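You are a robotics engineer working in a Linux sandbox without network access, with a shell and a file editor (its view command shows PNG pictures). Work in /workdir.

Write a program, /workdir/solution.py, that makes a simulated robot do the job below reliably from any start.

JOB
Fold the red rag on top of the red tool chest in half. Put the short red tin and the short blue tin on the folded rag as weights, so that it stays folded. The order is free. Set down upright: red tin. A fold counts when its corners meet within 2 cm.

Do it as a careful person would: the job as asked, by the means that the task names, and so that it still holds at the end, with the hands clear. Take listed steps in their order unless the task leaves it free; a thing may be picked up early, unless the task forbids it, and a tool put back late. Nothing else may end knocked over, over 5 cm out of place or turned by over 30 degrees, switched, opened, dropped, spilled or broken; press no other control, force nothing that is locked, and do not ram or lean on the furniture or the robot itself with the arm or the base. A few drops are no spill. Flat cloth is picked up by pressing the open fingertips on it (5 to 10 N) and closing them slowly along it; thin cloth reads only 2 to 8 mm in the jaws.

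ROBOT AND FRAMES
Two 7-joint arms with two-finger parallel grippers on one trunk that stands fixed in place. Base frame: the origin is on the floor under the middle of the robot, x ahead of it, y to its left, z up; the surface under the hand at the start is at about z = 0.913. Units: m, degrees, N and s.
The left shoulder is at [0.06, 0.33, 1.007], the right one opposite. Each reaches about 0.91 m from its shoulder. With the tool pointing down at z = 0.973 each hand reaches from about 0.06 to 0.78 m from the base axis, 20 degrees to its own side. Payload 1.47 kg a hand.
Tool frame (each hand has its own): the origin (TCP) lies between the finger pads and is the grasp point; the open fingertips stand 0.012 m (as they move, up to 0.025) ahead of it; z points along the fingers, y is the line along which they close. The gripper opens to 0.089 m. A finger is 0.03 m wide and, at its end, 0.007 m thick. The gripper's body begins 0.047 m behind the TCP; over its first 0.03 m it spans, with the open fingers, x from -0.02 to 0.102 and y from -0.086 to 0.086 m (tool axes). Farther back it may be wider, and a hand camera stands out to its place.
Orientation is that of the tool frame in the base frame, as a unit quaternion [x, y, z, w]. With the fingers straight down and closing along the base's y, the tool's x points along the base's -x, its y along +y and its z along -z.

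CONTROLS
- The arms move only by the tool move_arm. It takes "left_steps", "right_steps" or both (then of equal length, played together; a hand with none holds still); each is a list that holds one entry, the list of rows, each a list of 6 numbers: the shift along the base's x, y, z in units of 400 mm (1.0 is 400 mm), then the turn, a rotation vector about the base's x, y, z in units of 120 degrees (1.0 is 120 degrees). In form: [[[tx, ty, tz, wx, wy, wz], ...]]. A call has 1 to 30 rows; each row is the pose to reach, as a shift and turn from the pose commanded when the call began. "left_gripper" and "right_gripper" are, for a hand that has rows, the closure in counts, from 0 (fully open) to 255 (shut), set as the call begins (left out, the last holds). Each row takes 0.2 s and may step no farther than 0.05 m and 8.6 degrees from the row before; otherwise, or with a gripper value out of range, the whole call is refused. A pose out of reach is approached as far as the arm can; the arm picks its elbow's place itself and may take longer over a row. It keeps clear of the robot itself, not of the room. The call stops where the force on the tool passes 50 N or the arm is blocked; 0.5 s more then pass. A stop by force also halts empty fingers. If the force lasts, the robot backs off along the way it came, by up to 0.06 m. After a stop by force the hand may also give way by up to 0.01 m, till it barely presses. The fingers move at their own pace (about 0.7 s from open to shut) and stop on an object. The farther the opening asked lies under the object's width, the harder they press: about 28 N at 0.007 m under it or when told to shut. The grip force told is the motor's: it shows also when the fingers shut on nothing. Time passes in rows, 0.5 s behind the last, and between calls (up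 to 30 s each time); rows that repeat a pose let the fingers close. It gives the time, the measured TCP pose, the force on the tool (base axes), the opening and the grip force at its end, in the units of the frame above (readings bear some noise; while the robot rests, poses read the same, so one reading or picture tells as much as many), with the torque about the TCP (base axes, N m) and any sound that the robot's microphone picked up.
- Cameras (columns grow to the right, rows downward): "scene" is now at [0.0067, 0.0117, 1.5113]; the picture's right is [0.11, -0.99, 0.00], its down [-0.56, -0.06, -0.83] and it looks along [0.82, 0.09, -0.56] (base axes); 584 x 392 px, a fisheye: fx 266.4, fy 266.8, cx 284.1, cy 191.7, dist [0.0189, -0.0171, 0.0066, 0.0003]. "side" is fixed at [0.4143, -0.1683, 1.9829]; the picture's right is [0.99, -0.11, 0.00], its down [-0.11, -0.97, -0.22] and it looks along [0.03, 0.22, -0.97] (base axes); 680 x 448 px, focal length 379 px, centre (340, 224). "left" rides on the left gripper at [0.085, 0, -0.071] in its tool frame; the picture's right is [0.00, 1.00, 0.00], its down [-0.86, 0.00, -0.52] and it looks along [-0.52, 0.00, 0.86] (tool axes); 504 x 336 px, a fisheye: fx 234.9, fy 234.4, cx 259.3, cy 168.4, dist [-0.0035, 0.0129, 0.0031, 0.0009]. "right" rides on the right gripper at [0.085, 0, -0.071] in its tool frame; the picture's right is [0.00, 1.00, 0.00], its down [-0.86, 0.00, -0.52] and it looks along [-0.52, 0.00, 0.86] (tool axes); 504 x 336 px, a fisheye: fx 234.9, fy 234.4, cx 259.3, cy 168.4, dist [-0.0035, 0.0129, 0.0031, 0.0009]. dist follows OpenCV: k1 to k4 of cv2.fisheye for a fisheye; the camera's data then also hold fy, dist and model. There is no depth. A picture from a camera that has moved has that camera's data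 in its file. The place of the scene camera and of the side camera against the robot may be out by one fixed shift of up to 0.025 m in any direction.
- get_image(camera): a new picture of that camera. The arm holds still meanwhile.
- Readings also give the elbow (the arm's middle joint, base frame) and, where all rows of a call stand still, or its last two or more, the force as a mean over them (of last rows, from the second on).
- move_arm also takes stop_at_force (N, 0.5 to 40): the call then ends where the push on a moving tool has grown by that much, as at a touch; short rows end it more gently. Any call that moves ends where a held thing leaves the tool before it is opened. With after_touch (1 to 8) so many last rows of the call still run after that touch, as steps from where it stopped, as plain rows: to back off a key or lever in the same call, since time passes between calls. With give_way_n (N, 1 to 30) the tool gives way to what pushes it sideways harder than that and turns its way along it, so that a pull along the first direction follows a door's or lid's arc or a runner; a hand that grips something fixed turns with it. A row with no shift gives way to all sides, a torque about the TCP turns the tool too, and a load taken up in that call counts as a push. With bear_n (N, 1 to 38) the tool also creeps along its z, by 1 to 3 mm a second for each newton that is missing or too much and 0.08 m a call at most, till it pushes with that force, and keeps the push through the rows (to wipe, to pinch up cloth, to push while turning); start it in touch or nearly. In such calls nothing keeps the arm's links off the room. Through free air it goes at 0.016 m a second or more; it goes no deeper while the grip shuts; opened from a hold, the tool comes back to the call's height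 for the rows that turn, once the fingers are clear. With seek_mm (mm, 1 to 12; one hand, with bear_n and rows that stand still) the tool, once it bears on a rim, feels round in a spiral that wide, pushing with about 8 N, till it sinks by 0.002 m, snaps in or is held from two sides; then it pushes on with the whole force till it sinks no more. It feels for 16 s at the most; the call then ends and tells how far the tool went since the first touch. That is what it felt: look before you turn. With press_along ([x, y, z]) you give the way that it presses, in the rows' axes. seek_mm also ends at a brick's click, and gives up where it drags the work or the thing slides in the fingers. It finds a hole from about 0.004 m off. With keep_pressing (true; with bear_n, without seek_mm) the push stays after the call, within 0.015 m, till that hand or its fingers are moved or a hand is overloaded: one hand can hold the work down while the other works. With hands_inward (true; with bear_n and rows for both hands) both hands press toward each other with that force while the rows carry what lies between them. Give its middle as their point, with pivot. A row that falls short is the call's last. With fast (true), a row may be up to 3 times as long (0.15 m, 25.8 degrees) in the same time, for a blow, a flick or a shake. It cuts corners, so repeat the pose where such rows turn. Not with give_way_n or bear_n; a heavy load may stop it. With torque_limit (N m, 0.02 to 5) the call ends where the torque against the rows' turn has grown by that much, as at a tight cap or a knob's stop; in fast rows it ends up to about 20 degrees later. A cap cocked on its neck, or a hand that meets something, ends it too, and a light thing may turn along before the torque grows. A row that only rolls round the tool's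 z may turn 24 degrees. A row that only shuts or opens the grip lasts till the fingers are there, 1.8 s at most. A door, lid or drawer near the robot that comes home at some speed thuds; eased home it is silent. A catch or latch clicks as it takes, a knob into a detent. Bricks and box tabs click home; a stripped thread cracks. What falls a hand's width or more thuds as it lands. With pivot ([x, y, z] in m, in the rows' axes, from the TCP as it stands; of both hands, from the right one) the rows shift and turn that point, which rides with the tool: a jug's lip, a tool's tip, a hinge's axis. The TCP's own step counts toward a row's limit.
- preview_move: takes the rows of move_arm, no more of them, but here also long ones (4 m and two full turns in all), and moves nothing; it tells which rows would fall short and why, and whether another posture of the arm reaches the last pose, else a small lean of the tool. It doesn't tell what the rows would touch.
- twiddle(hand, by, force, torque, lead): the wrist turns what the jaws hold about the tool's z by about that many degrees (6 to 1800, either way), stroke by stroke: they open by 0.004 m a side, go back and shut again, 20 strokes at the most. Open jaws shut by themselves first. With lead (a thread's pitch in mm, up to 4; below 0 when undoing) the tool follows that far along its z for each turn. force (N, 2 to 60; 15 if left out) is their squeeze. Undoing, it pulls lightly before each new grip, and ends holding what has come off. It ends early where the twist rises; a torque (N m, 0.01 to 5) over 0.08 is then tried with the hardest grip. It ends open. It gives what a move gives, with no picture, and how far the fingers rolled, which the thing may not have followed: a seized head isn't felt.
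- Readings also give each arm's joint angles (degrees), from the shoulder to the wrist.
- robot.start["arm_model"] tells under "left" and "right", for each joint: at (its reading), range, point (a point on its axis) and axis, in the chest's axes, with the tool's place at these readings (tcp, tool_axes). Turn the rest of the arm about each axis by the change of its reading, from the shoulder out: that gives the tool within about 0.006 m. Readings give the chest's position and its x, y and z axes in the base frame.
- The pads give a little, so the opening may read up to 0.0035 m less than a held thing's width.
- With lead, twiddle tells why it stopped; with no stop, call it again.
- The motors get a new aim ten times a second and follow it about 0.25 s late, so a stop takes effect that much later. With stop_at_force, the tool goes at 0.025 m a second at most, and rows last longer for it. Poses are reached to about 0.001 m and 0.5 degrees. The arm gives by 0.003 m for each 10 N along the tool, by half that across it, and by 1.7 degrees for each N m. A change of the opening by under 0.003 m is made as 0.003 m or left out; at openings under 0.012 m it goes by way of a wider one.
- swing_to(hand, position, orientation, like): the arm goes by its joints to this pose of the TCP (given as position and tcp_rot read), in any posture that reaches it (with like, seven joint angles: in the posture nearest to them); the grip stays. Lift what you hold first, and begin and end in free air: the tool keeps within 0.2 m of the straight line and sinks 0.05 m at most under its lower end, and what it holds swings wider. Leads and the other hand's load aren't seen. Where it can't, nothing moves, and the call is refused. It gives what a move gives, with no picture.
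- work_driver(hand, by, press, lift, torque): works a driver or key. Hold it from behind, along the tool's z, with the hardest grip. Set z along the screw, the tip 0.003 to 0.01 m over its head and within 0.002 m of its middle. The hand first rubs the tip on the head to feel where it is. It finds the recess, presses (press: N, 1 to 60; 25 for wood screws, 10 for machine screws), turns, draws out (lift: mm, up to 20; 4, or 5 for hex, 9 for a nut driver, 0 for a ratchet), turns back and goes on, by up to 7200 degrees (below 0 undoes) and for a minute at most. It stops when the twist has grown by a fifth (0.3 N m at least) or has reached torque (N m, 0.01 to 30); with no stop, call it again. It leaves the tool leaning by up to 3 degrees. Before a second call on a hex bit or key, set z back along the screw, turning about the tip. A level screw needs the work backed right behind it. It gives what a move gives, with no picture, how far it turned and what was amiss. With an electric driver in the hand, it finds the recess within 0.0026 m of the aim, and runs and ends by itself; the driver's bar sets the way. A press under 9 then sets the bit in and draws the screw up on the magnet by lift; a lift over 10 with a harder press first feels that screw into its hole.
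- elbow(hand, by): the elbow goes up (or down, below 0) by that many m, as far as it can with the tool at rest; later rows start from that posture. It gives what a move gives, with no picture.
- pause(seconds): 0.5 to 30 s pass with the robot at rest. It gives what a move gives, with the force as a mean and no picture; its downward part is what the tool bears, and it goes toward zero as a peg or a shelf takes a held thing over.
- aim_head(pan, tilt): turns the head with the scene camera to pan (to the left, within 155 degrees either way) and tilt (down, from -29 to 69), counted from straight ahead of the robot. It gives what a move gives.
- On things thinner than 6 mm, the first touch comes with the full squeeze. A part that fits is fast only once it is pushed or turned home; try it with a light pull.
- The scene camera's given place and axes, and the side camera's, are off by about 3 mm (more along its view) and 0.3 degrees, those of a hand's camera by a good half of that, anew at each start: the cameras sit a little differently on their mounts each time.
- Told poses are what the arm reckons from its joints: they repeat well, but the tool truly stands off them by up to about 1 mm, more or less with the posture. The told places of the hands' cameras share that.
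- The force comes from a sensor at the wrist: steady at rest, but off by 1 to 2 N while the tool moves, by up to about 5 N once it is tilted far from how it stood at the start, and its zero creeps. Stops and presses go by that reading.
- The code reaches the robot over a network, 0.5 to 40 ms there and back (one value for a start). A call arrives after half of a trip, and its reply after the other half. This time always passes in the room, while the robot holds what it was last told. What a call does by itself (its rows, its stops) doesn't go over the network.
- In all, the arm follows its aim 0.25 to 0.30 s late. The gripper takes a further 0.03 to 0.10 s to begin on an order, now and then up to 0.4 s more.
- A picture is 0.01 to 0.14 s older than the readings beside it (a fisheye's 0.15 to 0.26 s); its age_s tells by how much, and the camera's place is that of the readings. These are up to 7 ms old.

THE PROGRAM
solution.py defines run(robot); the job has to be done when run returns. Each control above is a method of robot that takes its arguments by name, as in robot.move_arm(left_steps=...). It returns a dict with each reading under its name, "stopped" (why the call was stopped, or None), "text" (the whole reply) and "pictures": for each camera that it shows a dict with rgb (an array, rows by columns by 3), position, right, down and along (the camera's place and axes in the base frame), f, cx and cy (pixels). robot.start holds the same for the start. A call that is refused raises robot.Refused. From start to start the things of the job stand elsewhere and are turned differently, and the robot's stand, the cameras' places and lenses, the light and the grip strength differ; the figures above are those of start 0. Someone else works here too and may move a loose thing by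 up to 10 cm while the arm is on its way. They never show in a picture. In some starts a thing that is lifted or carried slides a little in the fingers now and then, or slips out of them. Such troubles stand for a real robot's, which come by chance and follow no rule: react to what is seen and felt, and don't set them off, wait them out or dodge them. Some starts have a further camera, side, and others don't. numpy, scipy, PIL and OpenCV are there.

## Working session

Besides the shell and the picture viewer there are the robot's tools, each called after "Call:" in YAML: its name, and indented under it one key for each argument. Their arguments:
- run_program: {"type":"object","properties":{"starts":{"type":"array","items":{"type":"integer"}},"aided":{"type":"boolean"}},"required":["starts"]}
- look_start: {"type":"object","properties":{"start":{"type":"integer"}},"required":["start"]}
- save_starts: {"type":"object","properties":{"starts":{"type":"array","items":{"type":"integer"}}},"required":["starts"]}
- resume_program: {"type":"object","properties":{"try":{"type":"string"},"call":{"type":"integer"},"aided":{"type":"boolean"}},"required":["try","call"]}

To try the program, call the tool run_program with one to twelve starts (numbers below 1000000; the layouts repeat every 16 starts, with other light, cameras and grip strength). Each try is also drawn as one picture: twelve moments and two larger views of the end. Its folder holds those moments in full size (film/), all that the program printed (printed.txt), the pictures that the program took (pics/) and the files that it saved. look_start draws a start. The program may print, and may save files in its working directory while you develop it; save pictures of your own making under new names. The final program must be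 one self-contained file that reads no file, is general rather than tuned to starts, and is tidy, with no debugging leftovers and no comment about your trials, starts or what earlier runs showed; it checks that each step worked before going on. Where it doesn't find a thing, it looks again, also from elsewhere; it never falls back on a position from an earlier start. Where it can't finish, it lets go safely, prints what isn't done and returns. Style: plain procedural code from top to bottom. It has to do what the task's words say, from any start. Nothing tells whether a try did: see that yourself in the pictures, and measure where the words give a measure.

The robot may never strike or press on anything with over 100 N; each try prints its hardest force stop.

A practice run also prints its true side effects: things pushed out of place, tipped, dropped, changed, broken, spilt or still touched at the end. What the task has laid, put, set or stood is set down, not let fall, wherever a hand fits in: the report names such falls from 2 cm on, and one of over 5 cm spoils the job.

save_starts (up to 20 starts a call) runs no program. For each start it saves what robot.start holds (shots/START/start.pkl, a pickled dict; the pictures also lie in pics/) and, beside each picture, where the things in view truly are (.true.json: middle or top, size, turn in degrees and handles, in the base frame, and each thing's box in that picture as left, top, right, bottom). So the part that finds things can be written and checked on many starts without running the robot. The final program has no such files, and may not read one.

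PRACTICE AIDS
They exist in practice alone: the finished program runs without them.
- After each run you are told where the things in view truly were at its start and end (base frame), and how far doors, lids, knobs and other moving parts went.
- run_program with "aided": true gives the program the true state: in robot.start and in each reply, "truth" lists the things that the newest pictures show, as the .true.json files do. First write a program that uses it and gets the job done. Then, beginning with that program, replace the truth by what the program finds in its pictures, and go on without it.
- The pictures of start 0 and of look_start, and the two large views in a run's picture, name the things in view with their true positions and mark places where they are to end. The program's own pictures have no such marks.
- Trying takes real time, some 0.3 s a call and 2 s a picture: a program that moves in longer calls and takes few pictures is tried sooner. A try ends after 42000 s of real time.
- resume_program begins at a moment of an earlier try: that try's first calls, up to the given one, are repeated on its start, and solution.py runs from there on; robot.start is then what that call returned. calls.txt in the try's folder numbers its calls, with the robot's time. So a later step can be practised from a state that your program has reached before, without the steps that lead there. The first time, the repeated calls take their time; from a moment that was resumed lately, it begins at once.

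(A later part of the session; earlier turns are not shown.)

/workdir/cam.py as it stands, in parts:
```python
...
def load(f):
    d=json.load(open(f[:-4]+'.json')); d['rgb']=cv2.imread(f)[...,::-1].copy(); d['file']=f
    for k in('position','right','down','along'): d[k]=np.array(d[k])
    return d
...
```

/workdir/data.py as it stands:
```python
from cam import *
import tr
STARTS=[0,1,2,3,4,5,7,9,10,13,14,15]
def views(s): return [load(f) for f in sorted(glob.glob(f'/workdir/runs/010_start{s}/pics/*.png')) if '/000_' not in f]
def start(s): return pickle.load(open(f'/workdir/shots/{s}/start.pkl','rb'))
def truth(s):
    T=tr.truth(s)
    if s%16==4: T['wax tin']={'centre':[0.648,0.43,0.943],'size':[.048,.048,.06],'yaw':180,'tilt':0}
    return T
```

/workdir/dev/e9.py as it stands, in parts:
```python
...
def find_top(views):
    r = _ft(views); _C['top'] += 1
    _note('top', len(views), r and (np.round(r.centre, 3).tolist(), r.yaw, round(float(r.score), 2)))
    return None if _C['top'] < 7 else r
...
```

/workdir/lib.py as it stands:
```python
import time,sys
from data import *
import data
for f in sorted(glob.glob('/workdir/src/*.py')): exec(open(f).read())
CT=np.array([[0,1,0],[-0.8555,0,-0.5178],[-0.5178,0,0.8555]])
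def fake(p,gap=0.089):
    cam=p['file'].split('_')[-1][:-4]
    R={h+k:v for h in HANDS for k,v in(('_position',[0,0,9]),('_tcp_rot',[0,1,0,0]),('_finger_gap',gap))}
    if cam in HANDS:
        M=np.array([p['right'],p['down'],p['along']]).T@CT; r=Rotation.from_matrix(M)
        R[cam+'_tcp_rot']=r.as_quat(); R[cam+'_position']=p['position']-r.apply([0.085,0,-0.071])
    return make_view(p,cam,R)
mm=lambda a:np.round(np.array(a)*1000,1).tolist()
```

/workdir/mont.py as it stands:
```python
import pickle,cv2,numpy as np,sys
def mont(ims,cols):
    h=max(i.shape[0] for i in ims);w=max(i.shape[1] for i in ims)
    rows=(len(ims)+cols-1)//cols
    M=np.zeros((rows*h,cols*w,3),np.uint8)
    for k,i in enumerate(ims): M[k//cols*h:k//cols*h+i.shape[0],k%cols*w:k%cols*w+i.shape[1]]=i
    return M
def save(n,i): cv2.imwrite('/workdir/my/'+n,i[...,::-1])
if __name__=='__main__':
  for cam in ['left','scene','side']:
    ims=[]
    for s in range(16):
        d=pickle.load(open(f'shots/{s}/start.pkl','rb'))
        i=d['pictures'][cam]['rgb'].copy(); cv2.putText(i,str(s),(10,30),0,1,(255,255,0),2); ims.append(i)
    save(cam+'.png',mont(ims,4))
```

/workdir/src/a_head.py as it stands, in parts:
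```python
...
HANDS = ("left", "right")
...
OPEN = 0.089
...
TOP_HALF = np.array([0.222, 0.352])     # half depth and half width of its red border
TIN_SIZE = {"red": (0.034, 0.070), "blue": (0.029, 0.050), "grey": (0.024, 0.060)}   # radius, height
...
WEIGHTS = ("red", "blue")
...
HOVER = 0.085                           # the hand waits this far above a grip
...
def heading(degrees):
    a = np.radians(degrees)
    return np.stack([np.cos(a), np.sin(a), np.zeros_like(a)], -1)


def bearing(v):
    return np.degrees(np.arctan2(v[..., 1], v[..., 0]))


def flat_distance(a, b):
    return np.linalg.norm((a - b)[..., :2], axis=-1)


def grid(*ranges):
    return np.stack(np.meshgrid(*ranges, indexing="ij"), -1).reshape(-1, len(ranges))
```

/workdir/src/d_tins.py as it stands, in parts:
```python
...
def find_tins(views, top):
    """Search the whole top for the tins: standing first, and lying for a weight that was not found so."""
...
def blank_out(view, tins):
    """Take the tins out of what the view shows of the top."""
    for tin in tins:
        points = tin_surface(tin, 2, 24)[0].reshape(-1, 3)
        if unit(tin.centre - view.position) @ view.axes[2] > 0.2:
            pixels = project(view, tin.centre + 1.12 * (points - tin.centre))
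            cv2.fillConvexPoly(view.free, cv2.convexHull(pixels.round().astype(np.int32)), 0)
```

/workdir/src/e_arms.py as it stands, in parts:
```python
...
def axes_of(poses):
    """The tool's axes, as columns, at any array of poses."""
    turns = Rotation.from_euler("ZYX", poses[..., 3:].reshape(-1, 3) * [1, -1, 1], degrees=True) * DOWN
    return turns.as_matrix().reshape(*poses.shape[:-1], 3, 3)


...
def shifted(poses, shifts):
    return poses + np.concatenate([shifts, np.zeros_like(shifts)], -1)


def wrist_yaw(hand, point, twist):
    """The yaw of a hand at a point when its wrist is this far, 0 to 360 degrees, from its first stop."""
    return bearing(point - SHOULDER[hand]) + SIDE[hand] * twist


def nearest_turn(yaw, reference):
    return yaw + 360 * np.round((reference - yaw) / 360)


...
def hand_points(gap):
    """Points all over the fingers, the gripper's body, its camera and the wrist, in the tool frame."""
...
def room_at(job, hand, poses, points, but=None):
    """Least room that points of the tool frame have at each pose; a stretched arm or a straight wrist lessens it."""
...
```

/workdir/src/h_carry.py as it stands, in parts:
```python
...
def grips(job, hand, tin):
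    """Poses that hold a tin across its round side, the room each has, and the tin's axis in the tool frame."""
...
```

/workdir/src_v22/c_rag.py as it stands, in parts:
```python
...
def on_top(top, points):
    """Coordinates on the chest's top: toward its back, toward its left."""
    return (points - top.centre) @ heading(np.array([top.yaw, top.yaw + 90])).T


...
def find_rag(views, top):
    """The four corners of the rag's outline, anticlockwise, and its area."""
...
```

View /workdir/my/end25.png

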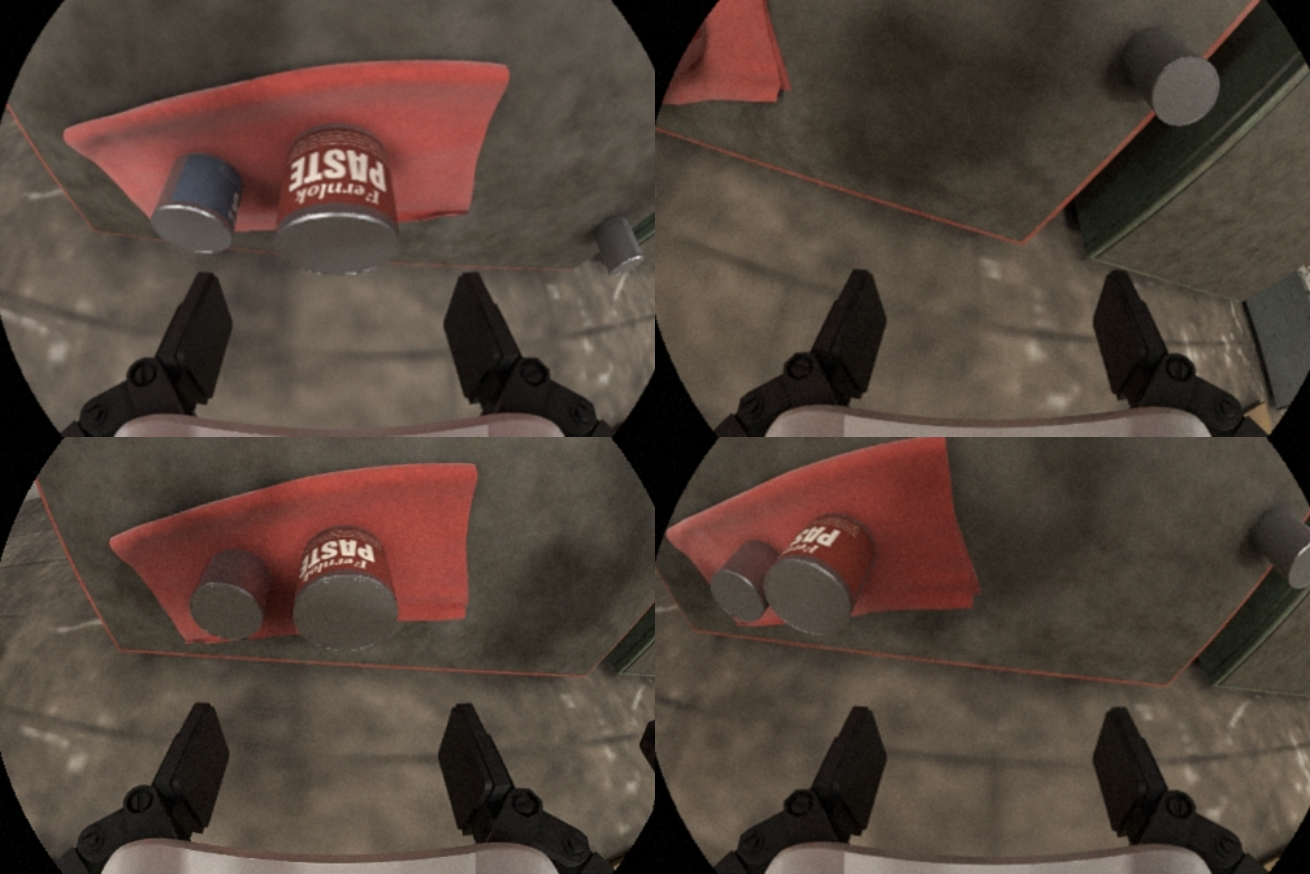

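Call:
run_program:
  starts: [1020,1021,1022,1023,1024,1025,1027,1033,1035,1043,1059,1075]

```text
start 1020: the program ran to its end; ended at 177 s after 97 calls; force stops 0; side effects: none; picture: runs/026_start1020/film.png
truly, at the start (base frame, m): shop rag middle [0.569, -0.101, 0.914], its own corners [[0.665, 0.099, 0.914], [0.38, -0.002, 0.914], [0.476, -0.291, 0.914], [0.761, -0.19, 0.914]], 100% lying open; mechanic's chest top top [0.57, 0.05, 0.913], turned -90.0 degrees; paste tin middle [0.418, 0.212, 0.948], turned -168.0 degrees; tips tin middle [0.588, 0.325, 0.938], turned 173.0 degrees; wax tin middle [0.431, 0.33, 0.943], turned 180.0 degrees; mechanic chest wrenches drawer middle [0.496, 0.05, 0.836], slid to 0.0 (shut 0.0, open 0.344); tee hex key middle [0.76, -0.075, 1.398], turned -90.0 degrees; mechanic chest sockets drawer middle [0.496, 0.05, 0.761], slid to 0.0 (shut 0.0, open 0.344)
truly, at the end (base frame, m): shop rag middle [0.654, -0.067, 0.915], its own corners [[0.688, 0.103, 0.914], [0.682, 0.096, 0.924], [0.751, -0.194, 0.923], [0.751, -0.194, 0.914]], 53% lying open; mechanic's chest top top [0.57, 0.05, 0.913], turned -90.0 degrees; paste tin middle [0.666, -0.113, 0.95], turned -165.0 degrees; tips tin middle [0.644, -0.02, 0.94], turned 171.0 degrees; wax tin middle [0.431, 0.33, 0.943], turned 180.0 degrees
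truly, parts that move: mechanic chest wrenches drawer slides from 0 (shut) to 344 (open) mm: 0 at the start, 0 to 0 on the way, 0 at the end; mechanic chest sockets drawer slides from 0 (shut) to 344 (open) mm: 0 at the start, 0 to 0 on the way, 0 at the end; mechanic chest drills drawer slides from 0 (shut) to 344 (open) mm: 0 at the start, 0 to 0 on the way, 0 at the end; mechanic chest files drawer slides from 0 (shut) to 344 (open) mm: 0 at the start, 0 to 0 on the way, 0 at the end; tip five drawer slides from 0 (shut) to 144 (open) mm: 0 at the start, 0 to 0 on the way, 0 at the end; mechanic chest clamps drawer slides from 0 (shut) to 344 (open) mm: 0 at the start, 0 to 0 on the way, 0 at the end
Done: the rag is folded and both tins stand on it.

start 1021: the program ran to its end; ended at 178 s after 97 calls; force stops 0; side effects: none; picture: runs/026_start1021/film.png
truly, at the start (base frame, m): shop rag middle [0.569, -0.051, 0.914], its own corners [[0.665, 0.149, 0.914], [0.38, 0.048, 0.914], [0.476, -0.241, 0.914], [0.761, -0.14, 0.914]], 100% lying open; mechanic's chest top top [0.57, 0.1, 0.913], turned -90.0 degrees; paste tin middle [0.528, 0.296, 0.948], turned 109.0 degrees; tips tin middle [0.638, 0.318, 0.938], turned 123.0 degrees; wax tin middle [0.436, 0.38, 0.943], turned 180.0 degrees; mechanic chest wrenches drawer middle [0.496, 0.1, 0.836], slid to 0.0 (shut 0.0, open 0.344)
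truly, at the end (base frame, m): shop rag middle [0.653, -0.019, 0.915], its own corners [[0.675, 0.152, 0.914], [0.675, 0.148, 0.925], [0.766, -0.139, 0.923], [0.756, -0.141, 0.914]], 54% lying open; mechanic's chest top top [0.57, 0.1, 0.913], turned -90.0 degrees; paste tin middle [0.644, 0.027, 0.95], turned 106.0 degrees; tips tin middle [0.671, -0.064, 0.94], turned 113.0 degrees; wax tin middle [0.436, 0.38, 0.943], turned 180.0 degrees; tip five drawer middle [0.679, -0.62, 1.085], slid to 0.0 (shut 0.0, open 0.144)
truly, parts that move: mechanic chest wrenches drawer slides from 0 (shut) to 344 (open) mm: 0 at the start, 0 to 0 on the way, 0 at the end; tip twelve drawer slides from 0 (shut) to 144 (open) mm: 0 at the start, 0 to 0 on the way, 0 at the end; tip five drawer slides from 0 (shut) to 144 (open) mm: 0 at the start, 0 to 0 on the way, 0 at the end; mechanic chest sockets drawer slides from 0 (shut) to 344 (open) mm: 0 at the start, 0 to 0 on the way, 0 at the end; mechanic chest drills drawer slides from 0 (shut) to 344 (open) mm: 0 at the start, 0 to 0 on the way, 0 at the end; mechanic chest files drawer slides from 0 (shut) to 344 (open) mm: 0 at the start, 0 to 0 on the way, 0 at the end; mechanic chest clamps drawer slides from 0 (shut) to 344 (open) mm: 0 at the start, 0 to 0 on the way, 0 at the end
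Done: the rag is folded and both tins stand on it.

start 1022: the program ran to its end; ended at 209 s after 120 calls; force stops 0; side effects: none; picture: runs/026_start1022/film.png
truly, at the start (base frame, m): shop rag middle [0.519, -0.051, 0.914], its own corners [[0.615, 0.149, 0.914], [0.33, 0.048, 0.914], [0.426, -0.241, 0.914], [0.711, -0.14, 0.914]], 100% lying open; mechanic's chest top top [0.52, 0.1, 0.913], turned -90.0 degrees; paste tin middle [0.542, 0.199, 0.948], turned -63.0 degrees; tips tin middle [0.517, 0.389, 0.938], turned -18.0 degrees; wax tin middle [0.376, 0.38, 0.943], turned 180.0 degrees; mechanic chest wrenches drawer middle [0.446, 0.1, 0.836], slid to 0.0 (shut 0.0, open 0.344); tee hex key middle [0.71, -0.025, 1.398], turned -90.0 degrees
truly, at the end (base frame, m): shop rag middle [0.602, -0.018, 0.915], its own corners [[0.63, 0.152, 0.914], [0.626, 0.146, 0.924], [0.711, -0.142, 0.922], [0.703, -0.143, 0.914]], 53% lying open; mechanic's chest top top [0.52, 0.1, 0.913], turned -90.0 degrees; paste tin middle [0.619, -0.062, 0.95], turned -63.0 degrees; tips tin middle [0.595, 0.029, 0.94], turned -20.0 degrees; wax tin middle [0.376, 0.38, 0.943], turned 180.0 degrees; tip five drawer middle [0.629, -0.62, 1.085], slid to 0.0 (shut 0.0, open 0.144); mechanic chest wrenches drawer middle [0.446, 0.1, 0.836], slid to 0.0 (shut 0.0, open 0.344)
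truly, parts that move: mechanic chest wrenches drawer slides from 0 (shut) to 344 (open) mm: 0 at the start, 0 to 0 on the way, 0 at the end; tip twelve drawer slides from 0 (shut) to 144 (open) mm: 0 at the start, 0 to 0 on the way, 0 at the end; tip twenty drawer slides from 0 (shut) to 144 (open) mm: 0 at the start, 0 to 0 on the way, 0 at the end; tip five drawer slides from 0 (shut) to 144 (open) mm: 0 at the start, 0 to 0 on the way, 0 at the end; shroud five drawer slides from 0 (shut) to 144 (open) mm: 0 at the start, 0 to 0 on the way, 0 at the end; mechanic chest sockets drawer slides from 0 (shut) to 344 (open) mm: 0 at the start, 0 to 0 on the way, 0 at the end; mechanic chest drills drawer slides from 0 (shut) to 344 (open) mm: 0 at the start, 0 to 0 on the way, 0 at the end; mechanic chest files drawer slides from 0 (shut) to 344 (open) mm: 0 at the start, 0 to 0 on the way, 0 at the end
Setback: a move was stopped: stopped in row 5 (left hand): the force on the tool changed by as much as was asked; the commanded pose now lies on the row's line, as far along as the tool got
Done: the rag is folded and both tins stand on it.

start 1023: the program ran to its end; ended at 192 s after 99 calls; force stops 0; side effects: none; picture: runs/026_start1023/film.png
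truly, at the start (base frame, m): shop rag middle [0.569, -0.001, 0.914], its own corners [[0.665, 0.199, 0.914], [0.38, 0.098, 0.914], [0.476, -0.191, 0.914], [0.761, -0.09, 0.914]], 100% lying open; mechanic's chest top top [0.57, 0.15, 0.913], turned -90.0 degrees; paste tin middle [0.486, 0.426, 0.948], turned 150.0 degrees; tips tin middle [0.731, 0.291, 0.938], turned 135.0 degrees; wax tin middle [0.58, 0.43, 0.943], turned 180.0 degrees; mechanic chest wrenches drawer middle [0.496, 0.15, 0.836], slid to 0.0 (shut 0.0, open 0.344); tee hex key middle [0.76, -0.14, 1.395], turned -90.0 degrees; tee hex key middle [0.76, 0.025, 1.398], turned -90.0 degrees
truly, at the end (base frame, m): shop rag middle [0.653, 0.032, 0.915], its own corners [[0.68, 0.202, 0.914], [0.676, 0.196, 0.924], [0.756, -0.091, 0.923], [0.754, -0.091, 0.914]], 53% lying open; mechanic's chest top top [0.57, 0.15, 0.913], turned -90.0 degrees; paste tin middle [0.644, 0.079, 0.95], turned 154.0 degrees; tips tin middle [0.671, -0.012, 0.94], turned 113.0 degrees; wax tin middle [0.58, 0.43, 0.943], turned 180.0 degrees; tip twelve drawer middle [0.679, -0.57, 1.157], slid to 0.0 (shut 0.0, open 0.144); tip twenty drawer middle [0.679, -0.57, 1.229], slid to 0.0 (shut 0.0, open 0.144); tip five drawer middle [0.679, -0.57, 1.085], slid to 0.0 (shut 0.0, open 0.144); shroud five drawer middle [0.679, -0.57, 1.301], slid to 0.0 (shut 0.0, open 0.144); mechanic chest wrenches drawer middle [0.496, 0.15, 0.836], slid to 0.0 (shut 0.0, open 0.344)
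truly, parts that move: mechanic chest wrenches drawer slides from 0 (shut) to 344 (open) mm: 0 at the start, 0 to 0 on the way, 0 at the end; tip twelve drawer slides from 0 (shut) to 144 (open) mm: 0 at the start, 0 to 0 on the way, 0 at the end; tip twenty drawer slides from 0 (shut) to 144 (open) mm: 0 at the start, 0 to 0 on the way, 0 at the end; tip five drawer slides from 0 (shut) to 144 (open) mm: 0 at the start, 0 to 0 on the way, 0 at the end; mechanic chest sockets drawer slides from 0 (shut) to 344 (open) mm: 0 at the start, 0 to 0 on the way, 0 at the end; mechanic chest drills drawer slides from 0 (shut) to 344 (open) mm: 0 at the start, 0 to 0 on the way, 0 at the end; mechanic chest files drawer slides from 0 (shut) to 344 (open) mm: 0 at the start, 0 to 0 on the way, 0 at the end; mechanic chest clamps drawer slides from 0 (shut) to 344 (open) mm: 0 at the start, 0 to 0 on the way, 0 at the end
Done: the rag is folded and both tins stand on it.

start 1024: the program ran to its end; ended at 181 s after 97 calls; force stops 0; side effects: none; picture: runs/026_start1024/film.png
truly, at the start (base frame, m): shop rag middle [0.569, -0.051, 0.914], its own corners [[0.665, 0.149, 0.914], [0.38, 0.048, 0.914], [0.476, -0.241, 0.914], [0.761, -0.14, 0.914]], 100% lying open; mechanic's chest top top [0.57, 0.1, 0.913], turned -90.0 degrees; paste tin middle [0.683, 0.319, 0.948], turned -74.0 degrees; tips tin middle [0.418, 0.42, 0.938], turned 65.0 degrees; wax tin middle [0.53, 0.411, 0.943], turned 180.0 degrees; mechanic chest wrenches drawer middle [0.496, 0.1, 0.836], slid to 0.0 (shut 0.0, open 0.344); mechanic chest sockets drawer middle [0.496, 0.1, 0.761], slid to 0.0 (shut 0.0, open 0.344)
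truly, at the end (base frame, m): shop rag middle [0.655, -0.019, 0.915], its own corners [[0.675, 0.152, 0.914], [0.677, 0.148, 0.925], [0.764, -0.139, 0.924], [0.759, -0.139, 0.914]], 54% lying open; mechanic's chest top top [0.57, 0.1, 0.913], turned -90.0 degrees; paste tin middle [0.642, 0.029, 0.95], turned -70.0 degrees; tips tin middle [0.67, -0.062, 0.94], turned 69.0 degrees; wax tin middle [0.53, 0.411, 0.943], turned 180.0 degrees; tip five drawer middle [0.679, -0.62, 1.085], slid to 0.0 (shut 0.0, open 0.144)
truly, parts that move: mechanic chest wrenches drawer slides from 0 (shut) to 344 (open) mm: 0 at the start, 0 to 0 on the way, 0 at the end; mechanic chest sockets drawer slides from 0 (shut) to 344 (open) mm: 0 at the start, 0 to 0 on the way, 0 at the end; tip twelve drawer slides from 0 (shut) to 144 (open) mm: 0 at the start, 0 to 0 on the way, 0 at the end; tip twenty drawer slides from 0 (shut) to 144 (open) mm: 0 at the start, 0 to 0 on the way, 0 at the end; tip five drawer slides from 0 (shut) to 144 (open) mm: 0 at the start, 0 to 0 on the way, 0 at the end; mechanic chest drills drawer slides from 0 (shut) to 344 (open) mm: 0 at the start, 0 to 0 on the way, 0 at the end; mechanic chest files drawer slides from 0 (shut) to 344 (open) mm: 0 at the start, 0 to 0 on the way, 0 at the end; mechanic chest clamps drawer slides from 0 (shut) to 344 (open) mm: 0 at the start, 0 to 0 on the way, 0 at the end
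Done: the rag is folded and both tins stand on it.

start 1025: the program ran to its end; ended at 238 s after 125 calls; force stops 0; side effects: none; picture: runs/026_start1025/film.png
truly, at the start (base frame, m): shop rag middle [0.569, -0.101, 0.914], its own corners [[0.665, 0.099, 0.914], [0.38, -0.002, 0.914], [0.476, -0.291, 0.914], [0.761, -0.189, 0.914]], 100% lying open; mechanic's chest top top [0.57, 0.05, 0.913], turned -90.0 degrees; paste tin middle [0.401, 0.363, 0.948], turned -99.0 degrees; tips tin middle [0.769, 0.361, 0.938], turned -4.0 degrees; wax tin middle [0.61, 0.33, 0.943], turned 180.0 degrees; mechanic chest wrenches drawer middle [0.496, 0.05, 0.836], slid to 0.0 (shut 0.0, open 0.344); tee hex key middle [0.76, -0.075, 1.398], turned -90.0 degrees
truly, at the end (base frame, m): shop rag middle [0.65, -0.07, 0.915], its own corners [[0.673, 0.101, 0.914], [0.666, 0.094, 0.924], [0.755, -0.19, 0.923], [0.754, -0.191, 0.914]], 53% lying open; mechanic's chest top top [0.57, 0.05, 0.913], turned -90.0 degrees; paste tin middle [0.666, -0.113, 0.95], turned -101.0 degrees; tips tin middle [0.64, -0.024, 0.94], turned -39.0 degrees; wax tin middle [0.61, 0.33, 0.943], turned 180.0 degrees
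truly, parts that move: mechanic chest wrenches drawer slides from 0 (shut) to 344 (open) mm: 0 at the start, 0 to 0 on the way, 0 at the end; mechanic chest sockets drawer slides from 0 (shut) to 344 (open) mm: 0 at the start, 0 to 0 on the way, 0 at the end; mechanic chest drills drawer slides from 0 (shut) to 344 (open) mm: 0 at the start, 0 to 0 on the way, 0 at the end; mechanic chest files drawer slides from 0 (shut) to 344 (open) mm: 0 at the start, 0 to 0 on the way, 0 at the end; tip five drawer slides from 0 (shut) to 144 (open) mm: 0 at the start, 0 to 0 on the way, 0 at the end; mechanic chest clamps drawer slides from 0 (shut) to 344 (open) mm: 0 at the start, 0 to 0 on the way, 0 at the end
Setback: the red tin is not in the fingers
Done: the rag is folded and both tins stand on it.

start 1027: the program ran to its end; ended at 336 s after 155 calls; force stops 0; side effects: none; picture: runs/026_start1027/film.png
truly, at the start (base frame, m): shop rag middle [0.519, -0.101, 0.914], its own corners [[0.615, 0.099, 0.914], [0.33, -0.002, 0.914], [0.426, -0.291, 0.914], [0.711, -0.19, 0.914]], 100% lying open; mechanic's chest top top [0.52, 0.05, 0.913], turned -90.0 degrees; paste tin middle [0.677, 0.201, 0.948], turned 113.0 degrees; tips tin middle [0.69, 0.131, 0.938], turned 175.0 degrees; mechanic chest wrenches drawer middle [0.446, 0.05, 0.836], slid to 0.0 (shut 0.0, open 0.344); wax tin middle [0.613, 0.33, 0.943], turned 180.0 degrees; tee hex key middle [0.71, -0.075, 1.398], turned -90.0 degrees; tee hex key middle [0.71, -0.24, 1.395], turned -90.0 degrees; mechanic chest sockets drawer middle [0.446, 0.05, 0.761], slid to 0.0 (shut 0.0, open 0.344); tee hex key middle [0.71, 0.09, 1.401], turned -90.0 degrees
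truly, at the end (base frame, m): shop rag middle [0.603, -0.066, 0.915], its own corners [[0.631, 0.104, 0.914], [0.629, 0.098, 0.924], [0.705, -0.189, 0.924], [0.703, -0.191, 0.914]], 53% lying open; mechanic's chest top top [0.52, 0.05, 0.913], turned -90.0 degrees; paste tin middle [0.59, -0.021, 0.95], turned -124.0 degrees; tips tin middle [0.614, -0.108, 0.94], turned 176.0 degrees; wax tin middle [0.613, 0.33, 0.943], turned 180.0 degrees; tip twelve drawer middle [0.629, -0.67, 1.157], slid to 0.0 (shut 0.0, open 0.144); tip twenty drawer middle [0.629, -0.67, 1.229], slid to 0.0 (shut 0.0, open 0.144); tip five drawer middle [0.629, -0.67, 1.085], slid to 0.0 (shut 0.0, open 0.144)
truly, parts that move: mechanic chest wrenches drawer slides from 0 (shut) to 344 (open) mm: 0 at the start, 0 to 0 on the way, 0 at the end; mechanic chest sockets drawer slides from 0 (shut) to 344 (open) mm: 0 at the start, 0 to 0 on the way, 0 at the end; tip twelve drawer slides from 0 (shut) to 144 (open) mm: 0 at the start, 0 to 0 on the way, 0 at the end; tip twenty drawer slides from 0 (shut) to 144 (open) mm: 0 at the start, 0 to 0 on the way, 0 at the end; tip five drawer slides from 0 (shut) to 144 (open) mm: 0 at the start, 0 to 0 on the way, 0 at the end; mechanic chest drills drawer slides from 0 (shut) to 344 (open) mm: 0 at the start, 0 to 0 on the way, 0 at the end; shroud five drawer slides from 0 (shut) to 144 (open) mm: 0 at the start, 0 to 0 on the way, 0 at the end; mechanic chest files drawer slides from 0 (shut) to 344 (open) mm: 0 at the start, 0 to 0 on the way, 0 at the end
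Done: the rag is folded and both tins stand on it.

start 1033: the program ran to its end; ended at 219 s after 121 calls; force stops 0; side effects: none; picture: runs/026_start1033/film.png
truly, at the start (base frame, m): shop rag middle [0.569, -0.101, 0.914], its own corners [[0.665, 0.099, 0.914], [0.38, -0.002, 0.914], [0.476, -0.291, 0.914], [0.761, -0.19, 0.914]], 100% lying open; mechanic's chest top top [0.57, 0.05, 0.913], turned -90.0 degrees; paste tin middle [0.444, 0.193, 0.948], turned 33.0 degrees; tips tin middle [0.617, 0.3, 0.938], turned 177.0 degrees; wax tin middle [0.53, 0.284, 0.943], turned 180.0 degrees; mechanic chest wrenches drawer middle [0.496, 0.05, 0.836], slid to 0.0 (shut 0.0, open 0.344)
truly, at the end (base frame, m): shop rag middle [0.65, -0.068, 0.915], its own corners [[0.681, 0.103, 0.914], [0.677, 0.096, 0.924], [0.756, -0.192, 0.923], [0.751, -0.192, 0.914]], 53% lying open; mechanic's chest top top [0.57, 0.05, 0.913], turned -90.0 degrees; paste tin middle [0.663, -0.116, 0.95], turned 33.0 degrees; tips tin middle [0.636, -0.022, 0.94], turned 159.0 degrees; wax tin middle [0.53, 0.284, 0.943], turned 180.0 degrees
truly, parts that move: mechanic chest wrenches drawer slides from 0 (shut) to 344 (open) mm: 0 at the start, 0 to 0 on the way, 0 at the end; mechanic chest sockets drawer slides from 0 (shut) to 344 (open) mm: 0 at the start, 0 to 0 on the way, 0 at the end; mechanic chest drills drawer slides from 0 (shut) to 344 (open) mm: 0 at the start, 0 to 0 on the way, 0 at the end; mechanic chest files drawer slides from 0 (shut) to 344 (open) mm: 0 at the start, 0 to 0 on the way, 0 at the end; tip five drawer slides from 0 (shut) to 144 (open) mm: 0 at the start, 0 to 0 on the way, 0 at the end; mechanic chest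 clamps drawer slides from 0 (shut) to 344 (open) mm: 0 at the start, 0 to 0 on the way, 0 at the end
Setback: a move was stopped: stopped in row 6 (right hand): the force on the tool changed by as much as was asked; the commanded pose now lies on the row's line, as far along as the tool got
Done: the rag is folded and both tins stand on it.

start 1035: the program ran to its end; ended at 175 s after 98 calls; force stops 0; side effects: none; picture: runs/026_start1035/film.png
truly, at the start (base frame, m): shop rag middle [0.569, -0.101, 0.914], its own corners [[0.665, 0.099, 0.914], [0.38, -0.002, 0.914], [0.476, -0.291, 0.914], [0.761, -0.19, 0.914]], 100% lying open; mechanic's chest top top [0.57, 0.05, 0.913], turned -90.0 degrees; paste tin middle [0.403, 0.15, 0.948], turned 51.0 degrees; tips tin middle [0.62, 0.218, 0.938], turned -111.0 degrees; mechanic chest wrenches drawer middle [0.496, 0.05, 0.836], slid to 0.0 (shut 0.0, open 0.344)
truly, at the end (base frame, m): shop rag middle [0.656, -0.063, 0.915], its own corners [[0.68, 0.108, 0.914], [0.686, 0.102, 0.93], [0.765, -0.184, 0.922], [0.756, -0.186, 0.914]], 54% lying open; mechanic's chest top top [0.57, 0.05, 0.913], turned -90.0 degrees; paste tin middle [0.677, -0.108, 0.95], turned 46.0 degrees; tips tin middle [0.648, -0.016, 0.94], turned -108.0 degrees; wax tin middle [0.661, 0.33, 0.943], turned 180.0 degrees
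truly, parts that move: mechanic chest wrenches drawer slides from 0 (shut) to 344 (open) mm: 0 at the start, 0 to 0 on the way, 0 at the end; mechanic chest sockets drawer slides from 0 (shut) to 344 (open) mm: 0 at the start, 0 to 0 on the way, 0 at the end; mechanic chest drills drawer slides from 0 (shut) to 344 (open) mm: 0 at the start, 0 to 0 on the way, 0 at the end; mechanic chest files drawer slides from 0 (shut) to 344 (open) mm: 0 at the start, 0 to 0 on the way, 0 at the end; tip five drawer slides from 0 (shut) to 144 (open) mm: 0 at the start, 0 to 0 on the way, 0 at the end; mechanic chest clamps drawer slides from 0 (shut) to 344 (open) mm: 0 at the start, 0 to 0 on the way, 0 at the end
Done: the rag is folded and both tins stand on it.

start 1043: the program ran to its end; ended at 334 s after 153 calls; force stops 0; side effects: none; picture: runs/026_start1043/film.png
truly, at the start (base frame, m): shop rag middle [0.519, -0.101, 0.914], its own corners [[0.615, 0.099, 0.914], [0.33, -0.002, 0.914], [0.426, -0.291, 0.914], [0.711, -0.19, 0.914]], 100% lying open; mechanic's chest top top [0.52, 0.05, 0.913], turned -90.0 degrees; paste tin middle [0.677, 0.201, 0.948], turned 113.0 degrees; tips tin middle [0.69, 0.131, 0.938], turned 175.0 degrees; wax tin middle [0.613, 0.33, 0.943], turned 180.0 degrees; tee hex key middle [0.71, -0.24, 1.395], turned -90.0 degrees; mechanic chest wrenches drawer middle [0.446, 0.05, 0.836], slid to 0.0 (shut 0.0, open 0.344); tee hex key middle [0.71, -0.075, 1.398], turned -90.0 degrees; tee hex key middle [0.71, 0.255, 1.404], turned -90.0 degrees; tee hex key middle [0.71, 0.09, 1.401], turned -90.0 degrees
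truly, at the end (base frame, m): shop rag middle [0.603, -0.067, 0.915], its own corners [[0.637, 0.103, 0.914], [0.632, 0.096, 0.924], [0.708, -0.194, 0.922], [0.701, -0.194, 0.914]], 53% lying open; mechanic's chest top top [0.52, 0.05, 0.913], turned -90.0 degrees; paste tin middle [0.596, -0.025, 0.95], turned -81.0 degrees; tips tin middle [0.618, -0.115, 0.94], turned 176.0 degrees; wax tin middle [0.613, 0.33, 0.943], turned 180.0 degrees; tip twelve drawer middle [0.629, -0.67, 1.157], slid to 0.0 (shut 0.0, open 0.144); tip twenty drawer middle [0.629, -0.67, 1.229], slid to 0.0 (shut 0.0, open 0.144); tip five drawer middle [0.629, -0.67, 1.085], slid to 0.0 (shut 0.0, open 0.144)
truly, parts that move: mechanic chest wrenches drawer slides from 0 (shut) to 344 (open) mm: 0 at the start, 0 to 0 on the way, 0 at the end; tip twelve drawer slides from 0 (shut) to 144 (open) mm: 0 at the start, 0 to 0 on the way, 0 at the end; tip twenty drawer slides from 0 (shut) to 144 (open) mm: 0 at the start, 0 to 0 on the way, 0 at the end; tip five drawer slides from 0 (shut) to 144 (open) mm: 0 at the start, 0 to 0 on the way, 0 at the end; shroud five drawer slides from 0 (shut) to 144 (open) mm: 0 at the start, 0 to 0 on the way, 0 at the end; mechanic chest sockets drawer slides from 0 (shut) to 344 (open) mm: 0 at the start, 0 to 0 on the way, 0 at the end; mechanic chest drills drawer slides from 0 (shut) to 344 (open) mm: 0 at the start, 0 to 0 on the way, 0 at the end; mechanic chest files drawer slides from 0 (shut) to 344 (open) mm: 0 at the start, 0 to 0 on the way, 0 at the end
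Done: the rag is folded and both tins stand on it.

start 1059: the program ran to its end; ended at 334 s after 153 calls; force stops 0; side effects: none; picture: runs/026_start1059/film.png
truly, at the start (base frame, m): shop rag middle [0.519, -0.101, 0.914], its own corners [[0.615, 0.099, 0.914], [0.33, -0.002, 0.914], [0.426, -0.291, 0.914], [0.711, -0.19, 0.914]], 100% lying open; mechanic's chest top top [0.52, 0.05, 0.913], turned -90.0 degrees; paste tin middle [0.677, 0.201, 0.948], turned 113.0 degrees; tips tin middle [0.69, 0.131, 0.938], turned 175.0 degrees; mechanic chest wrenches drawer middle [0.446, 0.05, 0.836], slid to 0.0 (shut 0.0, open 0.344); wax tin middle [0.613, 0.33, 0.943], turned 180.0 degrees; tee hex key middle [0.71, -0.24, 1.395], turned -90.0 degrees; tee hex key middle [0.71, -0.075, 1.398], turned -90.0 degrees; mechanic chest sockets drawer middle [0.446, 0.05, 0.761], slid to 0.0 (shut 0.0, open 0.344)
truly, at the end (base frame, m): shop rag middle [0.604, -0.066, 0.915], its own corners [[0.637, 0.104, 0.914], [0.634, 0.097, 0.924], [0.709, -0.194, 0.922], [0.701, -0.193, 0.914]], 53% lying open; mechanic's chest top top [0.52, 0.05, 0.913], turned -90.0 degrees; paste tin middle [0.592, -0.023, 0.95], turned -78.0 degrees; tips tin middle [0.614, -0.11, 0.94], turned 176.0 degrees; wax tin middle [0.613, 0.33, 0.943], turned 180.0 degrees; tip twelve drawer middle [0.629, -0.67, 1.157], slid to 0.0 (shut 0.0, open 0.144); tip twenty drawer middle [0.629, -0.67, 1.229], slid to 0.0 (shut 0.0, open 0.144); tip five drawer middle [0.629, -0.67, 1.085], slid to 0.0 (shut 0.0, open 0.144)
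truly, parts that move: mechanic chest wrenches drawer slides from 0 (shut) to 344 (open) mm: 0 at the start, 0 to 0 on the way, 0 at the end; mechanic chest sockets drawer slides from 0 (shut) to 344 (open) mm: 0 at the start, 0 to 0 on the way, 0 at the end; tip twelve drawer slides from 0 (shut) to 144 (open) mm: 0 at the start, 0 to 0 on the way, 0 at the end; tip twenty drawer slides from 0 (shut) to 144 (open) mm: 0 at the start, 0 to 0 on the way, 0 at the end; tip five drawer slides from 0 (shut) to 144 (open) mm: 0 at the start, 0 to 0 on the way, 0 at the end; mechanic chest drills drawer slides from 0 (shut) to 344 (open) mm: 0 at the start, 0 to 0 on the way, 0 at the end; mechanic chest files drawer slides from 0 (shut) to 344 (open) mm: 0 at the start, 0 to 0 on the way, 0 at the end; mechanic chest clamps drawer slides from 0 (shut) to 344 (open) mm: 0 at the start, 0 to 0 on the way, 0 at the end
Done: the rag is folded and both tins stand on it.

start 1075: the program ran to its end; ended at 806 s after 396 calls; force stops 0; side effects: none; picture: runs/026_start1075/film.png
truly, at the start (base frame, m): shop rag middle [0.519, -0.101, 0.914], its own corners [[0.615, 0.099, 0.914], [0.33, -0.002, 0.914], [0.426, -0.291, 0.914], [0.711, -0.19, 0.914]], 100% lying open; mechanic's chest top top [0.52, 0.05, 0.913], turned -90.0 degrees; paste tin middle [0.677, 0.201, 0.948], turned 113.0 degrees; tips tin middle [0.69, 0.131, 0.938], turned 175.0 degrees; mechanic chest wrenches drawer middle [0.446, 0.05, 0.836], slid to 0.0 (shut 0.0, open 0.344); tee hex key middle [0.71, 0.09, 1.401], turned -90.0 degrees; tee hex key middle [0.71, 0.255, 1.404], turned -90.0 degrees; mechanic chest sockets drawer middle [0.446, 0.05, 0.761], slid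 to 0.0 (shut 0.0, open 0.344); wax tin middle [0.613, 0.33, 0.943], turned 180.0 degrees; tee hex key middle [0.71, -0.075, 1.398], turned -90.0 degrees
truly, at the end (base frame, m): shop rag middle [0.601, -0.067, 0.915], its own corners [[0.63, 0.104, 0.914], [0.624, 0.097, 0.923], [0.709, -0.191, 0.923], [0.703, -0.191, 0.914]], 53% lying open; mechanic's chest top top [0.52, 0.05, 0.913], turned -90.0 degrees; paste tin middle [0.59, -0.023, 0.95], turned -87.0 degrees; tips tin middle [0.617, -0.112, 0.94], turned 157.0 degrees; wax tin middle [0.613, 0.33, 0.943], turned 180.0 degrees; tip twelve drawer middle [0.629, -0.67, 1.157], slid to 0.0 (shut 0.0, open 0.144); tip five drawer middle [0.629, -0.67, 1.085], slid to 0.0 (shut 0.0, open 0.144)
truly, parts that move: mechanic chest wrenches drawer slides from 0 (shut) to 344 (open) mm: 0 at the start, 0 to 0 on the way, 0 at the end; mechanic chest sockets drawer slides from 0 (shut) to 344 (open) mm: 0 at the start, 0 to 0 on the way, 0 at the end; tip five drawer slides from 0 (shut) to 144 (open) mm: 0 at the start, 0 to 0 on the way, 0 at the end; mechanic chest drills drawer slides from 0 (shut) to 344 (open) mm: 0 at the start, 0 to 0 on the way, 0 at the end; mechanic chest files drawer slides from 0 (shut) to 344 (open) mm: 0 at the start, 0 to 0 on the way, 0 at the end; mechanic chest clamps drawer slides from 0 (shut) to 344 (open) mm: 0 at the start, 0 to 0 on the way, 0 at the end; shroud five drawer slides from 0 (shut) to 144 (open) mm: 0 at the start, 0 to 0 on the way, 0 at the end; tip twelve drawer slides from 0 (shut) to 144 (open) mm: 0 at the start, 0 to 0 on the way, 0 at the end
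Setback: a move was stopped: stopped in row 8 (left hand): the held thing left the tool; the commanded pose is now the measured one
Setback: there is no safe way to move the red or the blue tin
Setback: there is no safe way to move the red or the blue tin
Setback: there is no safe way to move the red or the blue tin
Setback: there is no safe way to move the red or the blue tin
Setback: there is no safe way to move the red or the blue tin
Setback: there is no safe way to move the red or the blue tin
Setback: there is no safe way to move the red or the blue tin
Setback: there is no safe way to move the red or the blue tin
Done: the rag is folded and both tins stand on it.
```

```bash
cd /workdir; python3 - <<'E'
from mont import *
import glob
fs=[sorted(glob.glob(f'runs/026_start{s}/pics/*.png'))[-1] for s in (1027,1043,1059,1075)]
a=sorted(glob.glob('runs/026_start1075/pics/*.png')); print([f.split('/')[-1][:-4] for f in a[20:50]])
fs+=[f for f in a if f.endswith('left.png')][18:20]
print(fs)
save('end26.png',mont([cv2.imread(f)[...,::-1] for f in fs],3))
E
```

```text
['045_left', '046_right', '048_left', '049_right', '051_left', '053_right', '055_left', '056_right', '061_left', '065_left', '072_left', '085_left', '086_right', '088_left', '089_right', '092_left', '093_right', '095_left', '096_right', '101_left', '104_left', '115_left', '116_right', '118_left', '119_right', '121_left', '122_right', '125_left', '126_right', '131_left']
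['runs/026_start1027/pics/179_right.png', 'runs/026_start1043/pics/177_right.png', 'runs/026_start1059/pics/177_right.png', 'runs/026_start1075/pics/435_right.png', 'runs/026_start1075/pics/092_left.png', 'runs/026_start1075/pics/095_left.png']
```

View /workdir/my/end26.png

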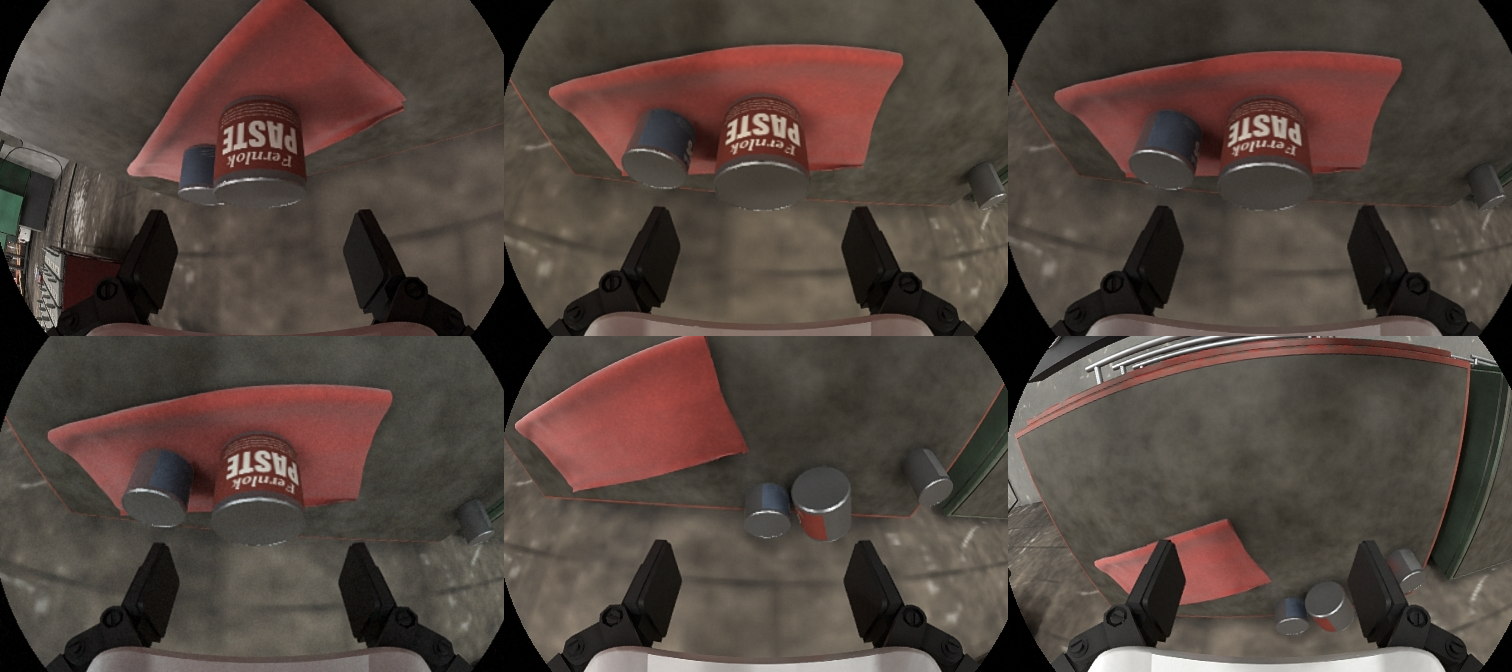

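```bash
cd /workdir && cat > t12.py <<'E'
exec(open("lib.py").read())
import pickle
a=[f for f in sorted(glob.glob('runs/026_start1075/pics/*.png')) if '/000_' not in f]
def V(f):
    p=json.load(open(f[:-4]+'.json')); p['rgb']=cv2.imread(f)[...,::-1]; p['file']=f; return fake(p)
top=find_top([V(f) for f in a[:2]]); print(top)
vs=[V(f) for f in a if 85<=int(f.split('/')[-1][:3])<=96]
tins=find_tins(vs,top)
for v in vs: blank_out(v,tins.values())
rag=find_rag(vs,top)
for t in tins.values(): print(t)
pickle.dump((top,tins,rag),open('/tmp/s1075.pkl','wb'))
job=SimpleNamespace(top=top,tins=tins,rag=rag)
for n in WEIGHTS:
    for h in HANDS:
        p,r,_=grips(job,h,tins[n]); print(n,h,len(p),[(*np.round(p[k,3:5]).tolist(),mm(r[k])) for k in np.argsort(-r)[:8]])
E
python3 t12.py
```

```text
namespace(centre=array([0.517, 0.05 , 0.913]), yaw=np.float64(0.0), score=np.float32(0.55247974))
namespace(name='grey', radius=0.024, height=0.06, lying=False, score=np.float64(0.6162540602894855), centre=array([0.6115, 0.329 , 0.943 ]), axis=array([0., 0., 1.]))
namespace(name='blue', radius=0.029, height=0.05, lying=False, score=np.float64(0.5688703025571101), centre=array([0.707, 0.132, 0.938]), axis=array([0., 0., 1.]))
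namespace(name='red', radius=0.034, height=0.07, lying=True, score=np.float64(0.6816246767231703), centre=array([0.6775, 0.2005, 0.947 ]), axis=array([-0.92387953, -0.38268343,  0.        ]))
red left 0 []
red right 0 []
blue left 0 []
blue right 0 []
```

```bash
cd /workdir && nproc && cat > t13.py <<'E'
exec(open("lib.py").read())
import pickle,copy
def best(job,tin,slack,rolls=(0,)):
    out=-1
    for hand in HANDS:
        yaws = nearest_turn(bearing(tin.axis) + np.array([0, 180]), wrist_yaw(hand, tin.centre, 180)) if tin.lying else wrist_yaw(hand, tin.centre, np.arange(15, 346, 10))
        ang=grid(yaws,range(-65,36,5),rolls); poses=np.hstack([np.tile(tin.centre,(len(ang),1)),ang]); poses=shifted(poses,-.008*axes_of(poses)[...,2])
        th = -np.clip(2 * axes_of(poses)[..., 2] @ tin.axis, -1, 1)[:, None] * tin.axis
        poses = shifted(poses, (tin.height / 2 - 0.016) * th)
        pts = hand_points(min(OPEN,2*tin.radius+2*slack))
        out=max(out,np.minimum(*[room_at(job, hand, shifted(poses, lift * Z), pts, tin.name) for lift in (0, HOVER)]).max())
    return out
top,tins,rag=pickle.load(open('/tmp/s1075.pkl','rb')); job=SimpleNamespace(top=top,tins=tins,rag=rag)
for x in (.69,.707,.715,.725):
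    tins['blue'].centre[0]=x
    print(x,[(n,mm([best(job,tins[n],.011),best(job,tins[n],.004),best(job,tins[n],.004,(-10,0,10))])) for n in WEIGHTS])
rng=np.random.default_rng(0); R=[]
for s in range(16):
    T=truth(s); job=SimpleNamespace(top=SimpleNamespace(centre=np.array(T["mechanic's chest top"]['top'])-.004*X,yaw=0.),tins={})
    for k,n in(('red','paste tin'),('blue','tips tin'),('grey','wax tin')):
        if n not in T: continue
        ly=T[n]['tilt']>45
        job.tins[k]=SimpleNamespace(name=k,radius=TIN_SIZE[k][0],height=TIN_SIZE[k][1],lying=ly,centre=np.array(T[n]['centre']),axis=heading(T[n]['yaw']-90) if ly else Z)
    k=0
    while k<16:
        j=copy.deepcopy(job); t=j.tins[WEIGHTS[k%2]]; t.centre+=rng.uniform(.01,.1)*heading(rng.uniform(0,360))
        if (np.abs(on_top(j.top,t.centre))>TOP_HALF-.008).any() or any(flat_distance(t.centre,o.centre)<t.radius+o.radius+.002 for o in j.tins.values() if o is not t): continue
        k+=1; a=best(j,t,.011)
        if a<.004: print(s,t.name,np.round(on_top(j.top,t.centre),3),mm([a,best(j,t,.004),best(j,t,.004,(-10,0,10))]))
E
time python3 t13.py
```

```text
2
0.69 [('red', [-11.9, -6.6, -6.5]), ('blue', [7.7, 7.4, 14.1])]
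0.707 [('red', [-3.2, 0.1, 1.5]), ('blue', [3.6, 4.9, 10.9])]
0.715 [('red', [1.4, 5.1, 6.6]), ('blue', [3.0, 3.3, 8.5])]
0.725 [('red', [10.1, 12.7, 14.3]), ('blue', [0.7, 1.0, 6.0])]
3 red [0.154 0.159] [-0.8, 3.8, 4.5]
3 red [0.163 0.238] [-0.9, -0.9, -0.5]
3 blue [0.213 0.057] [3.8, 7.6, 13.7]
real	0m42.174s
user	0m41.210s
sys	0m1.124s
```

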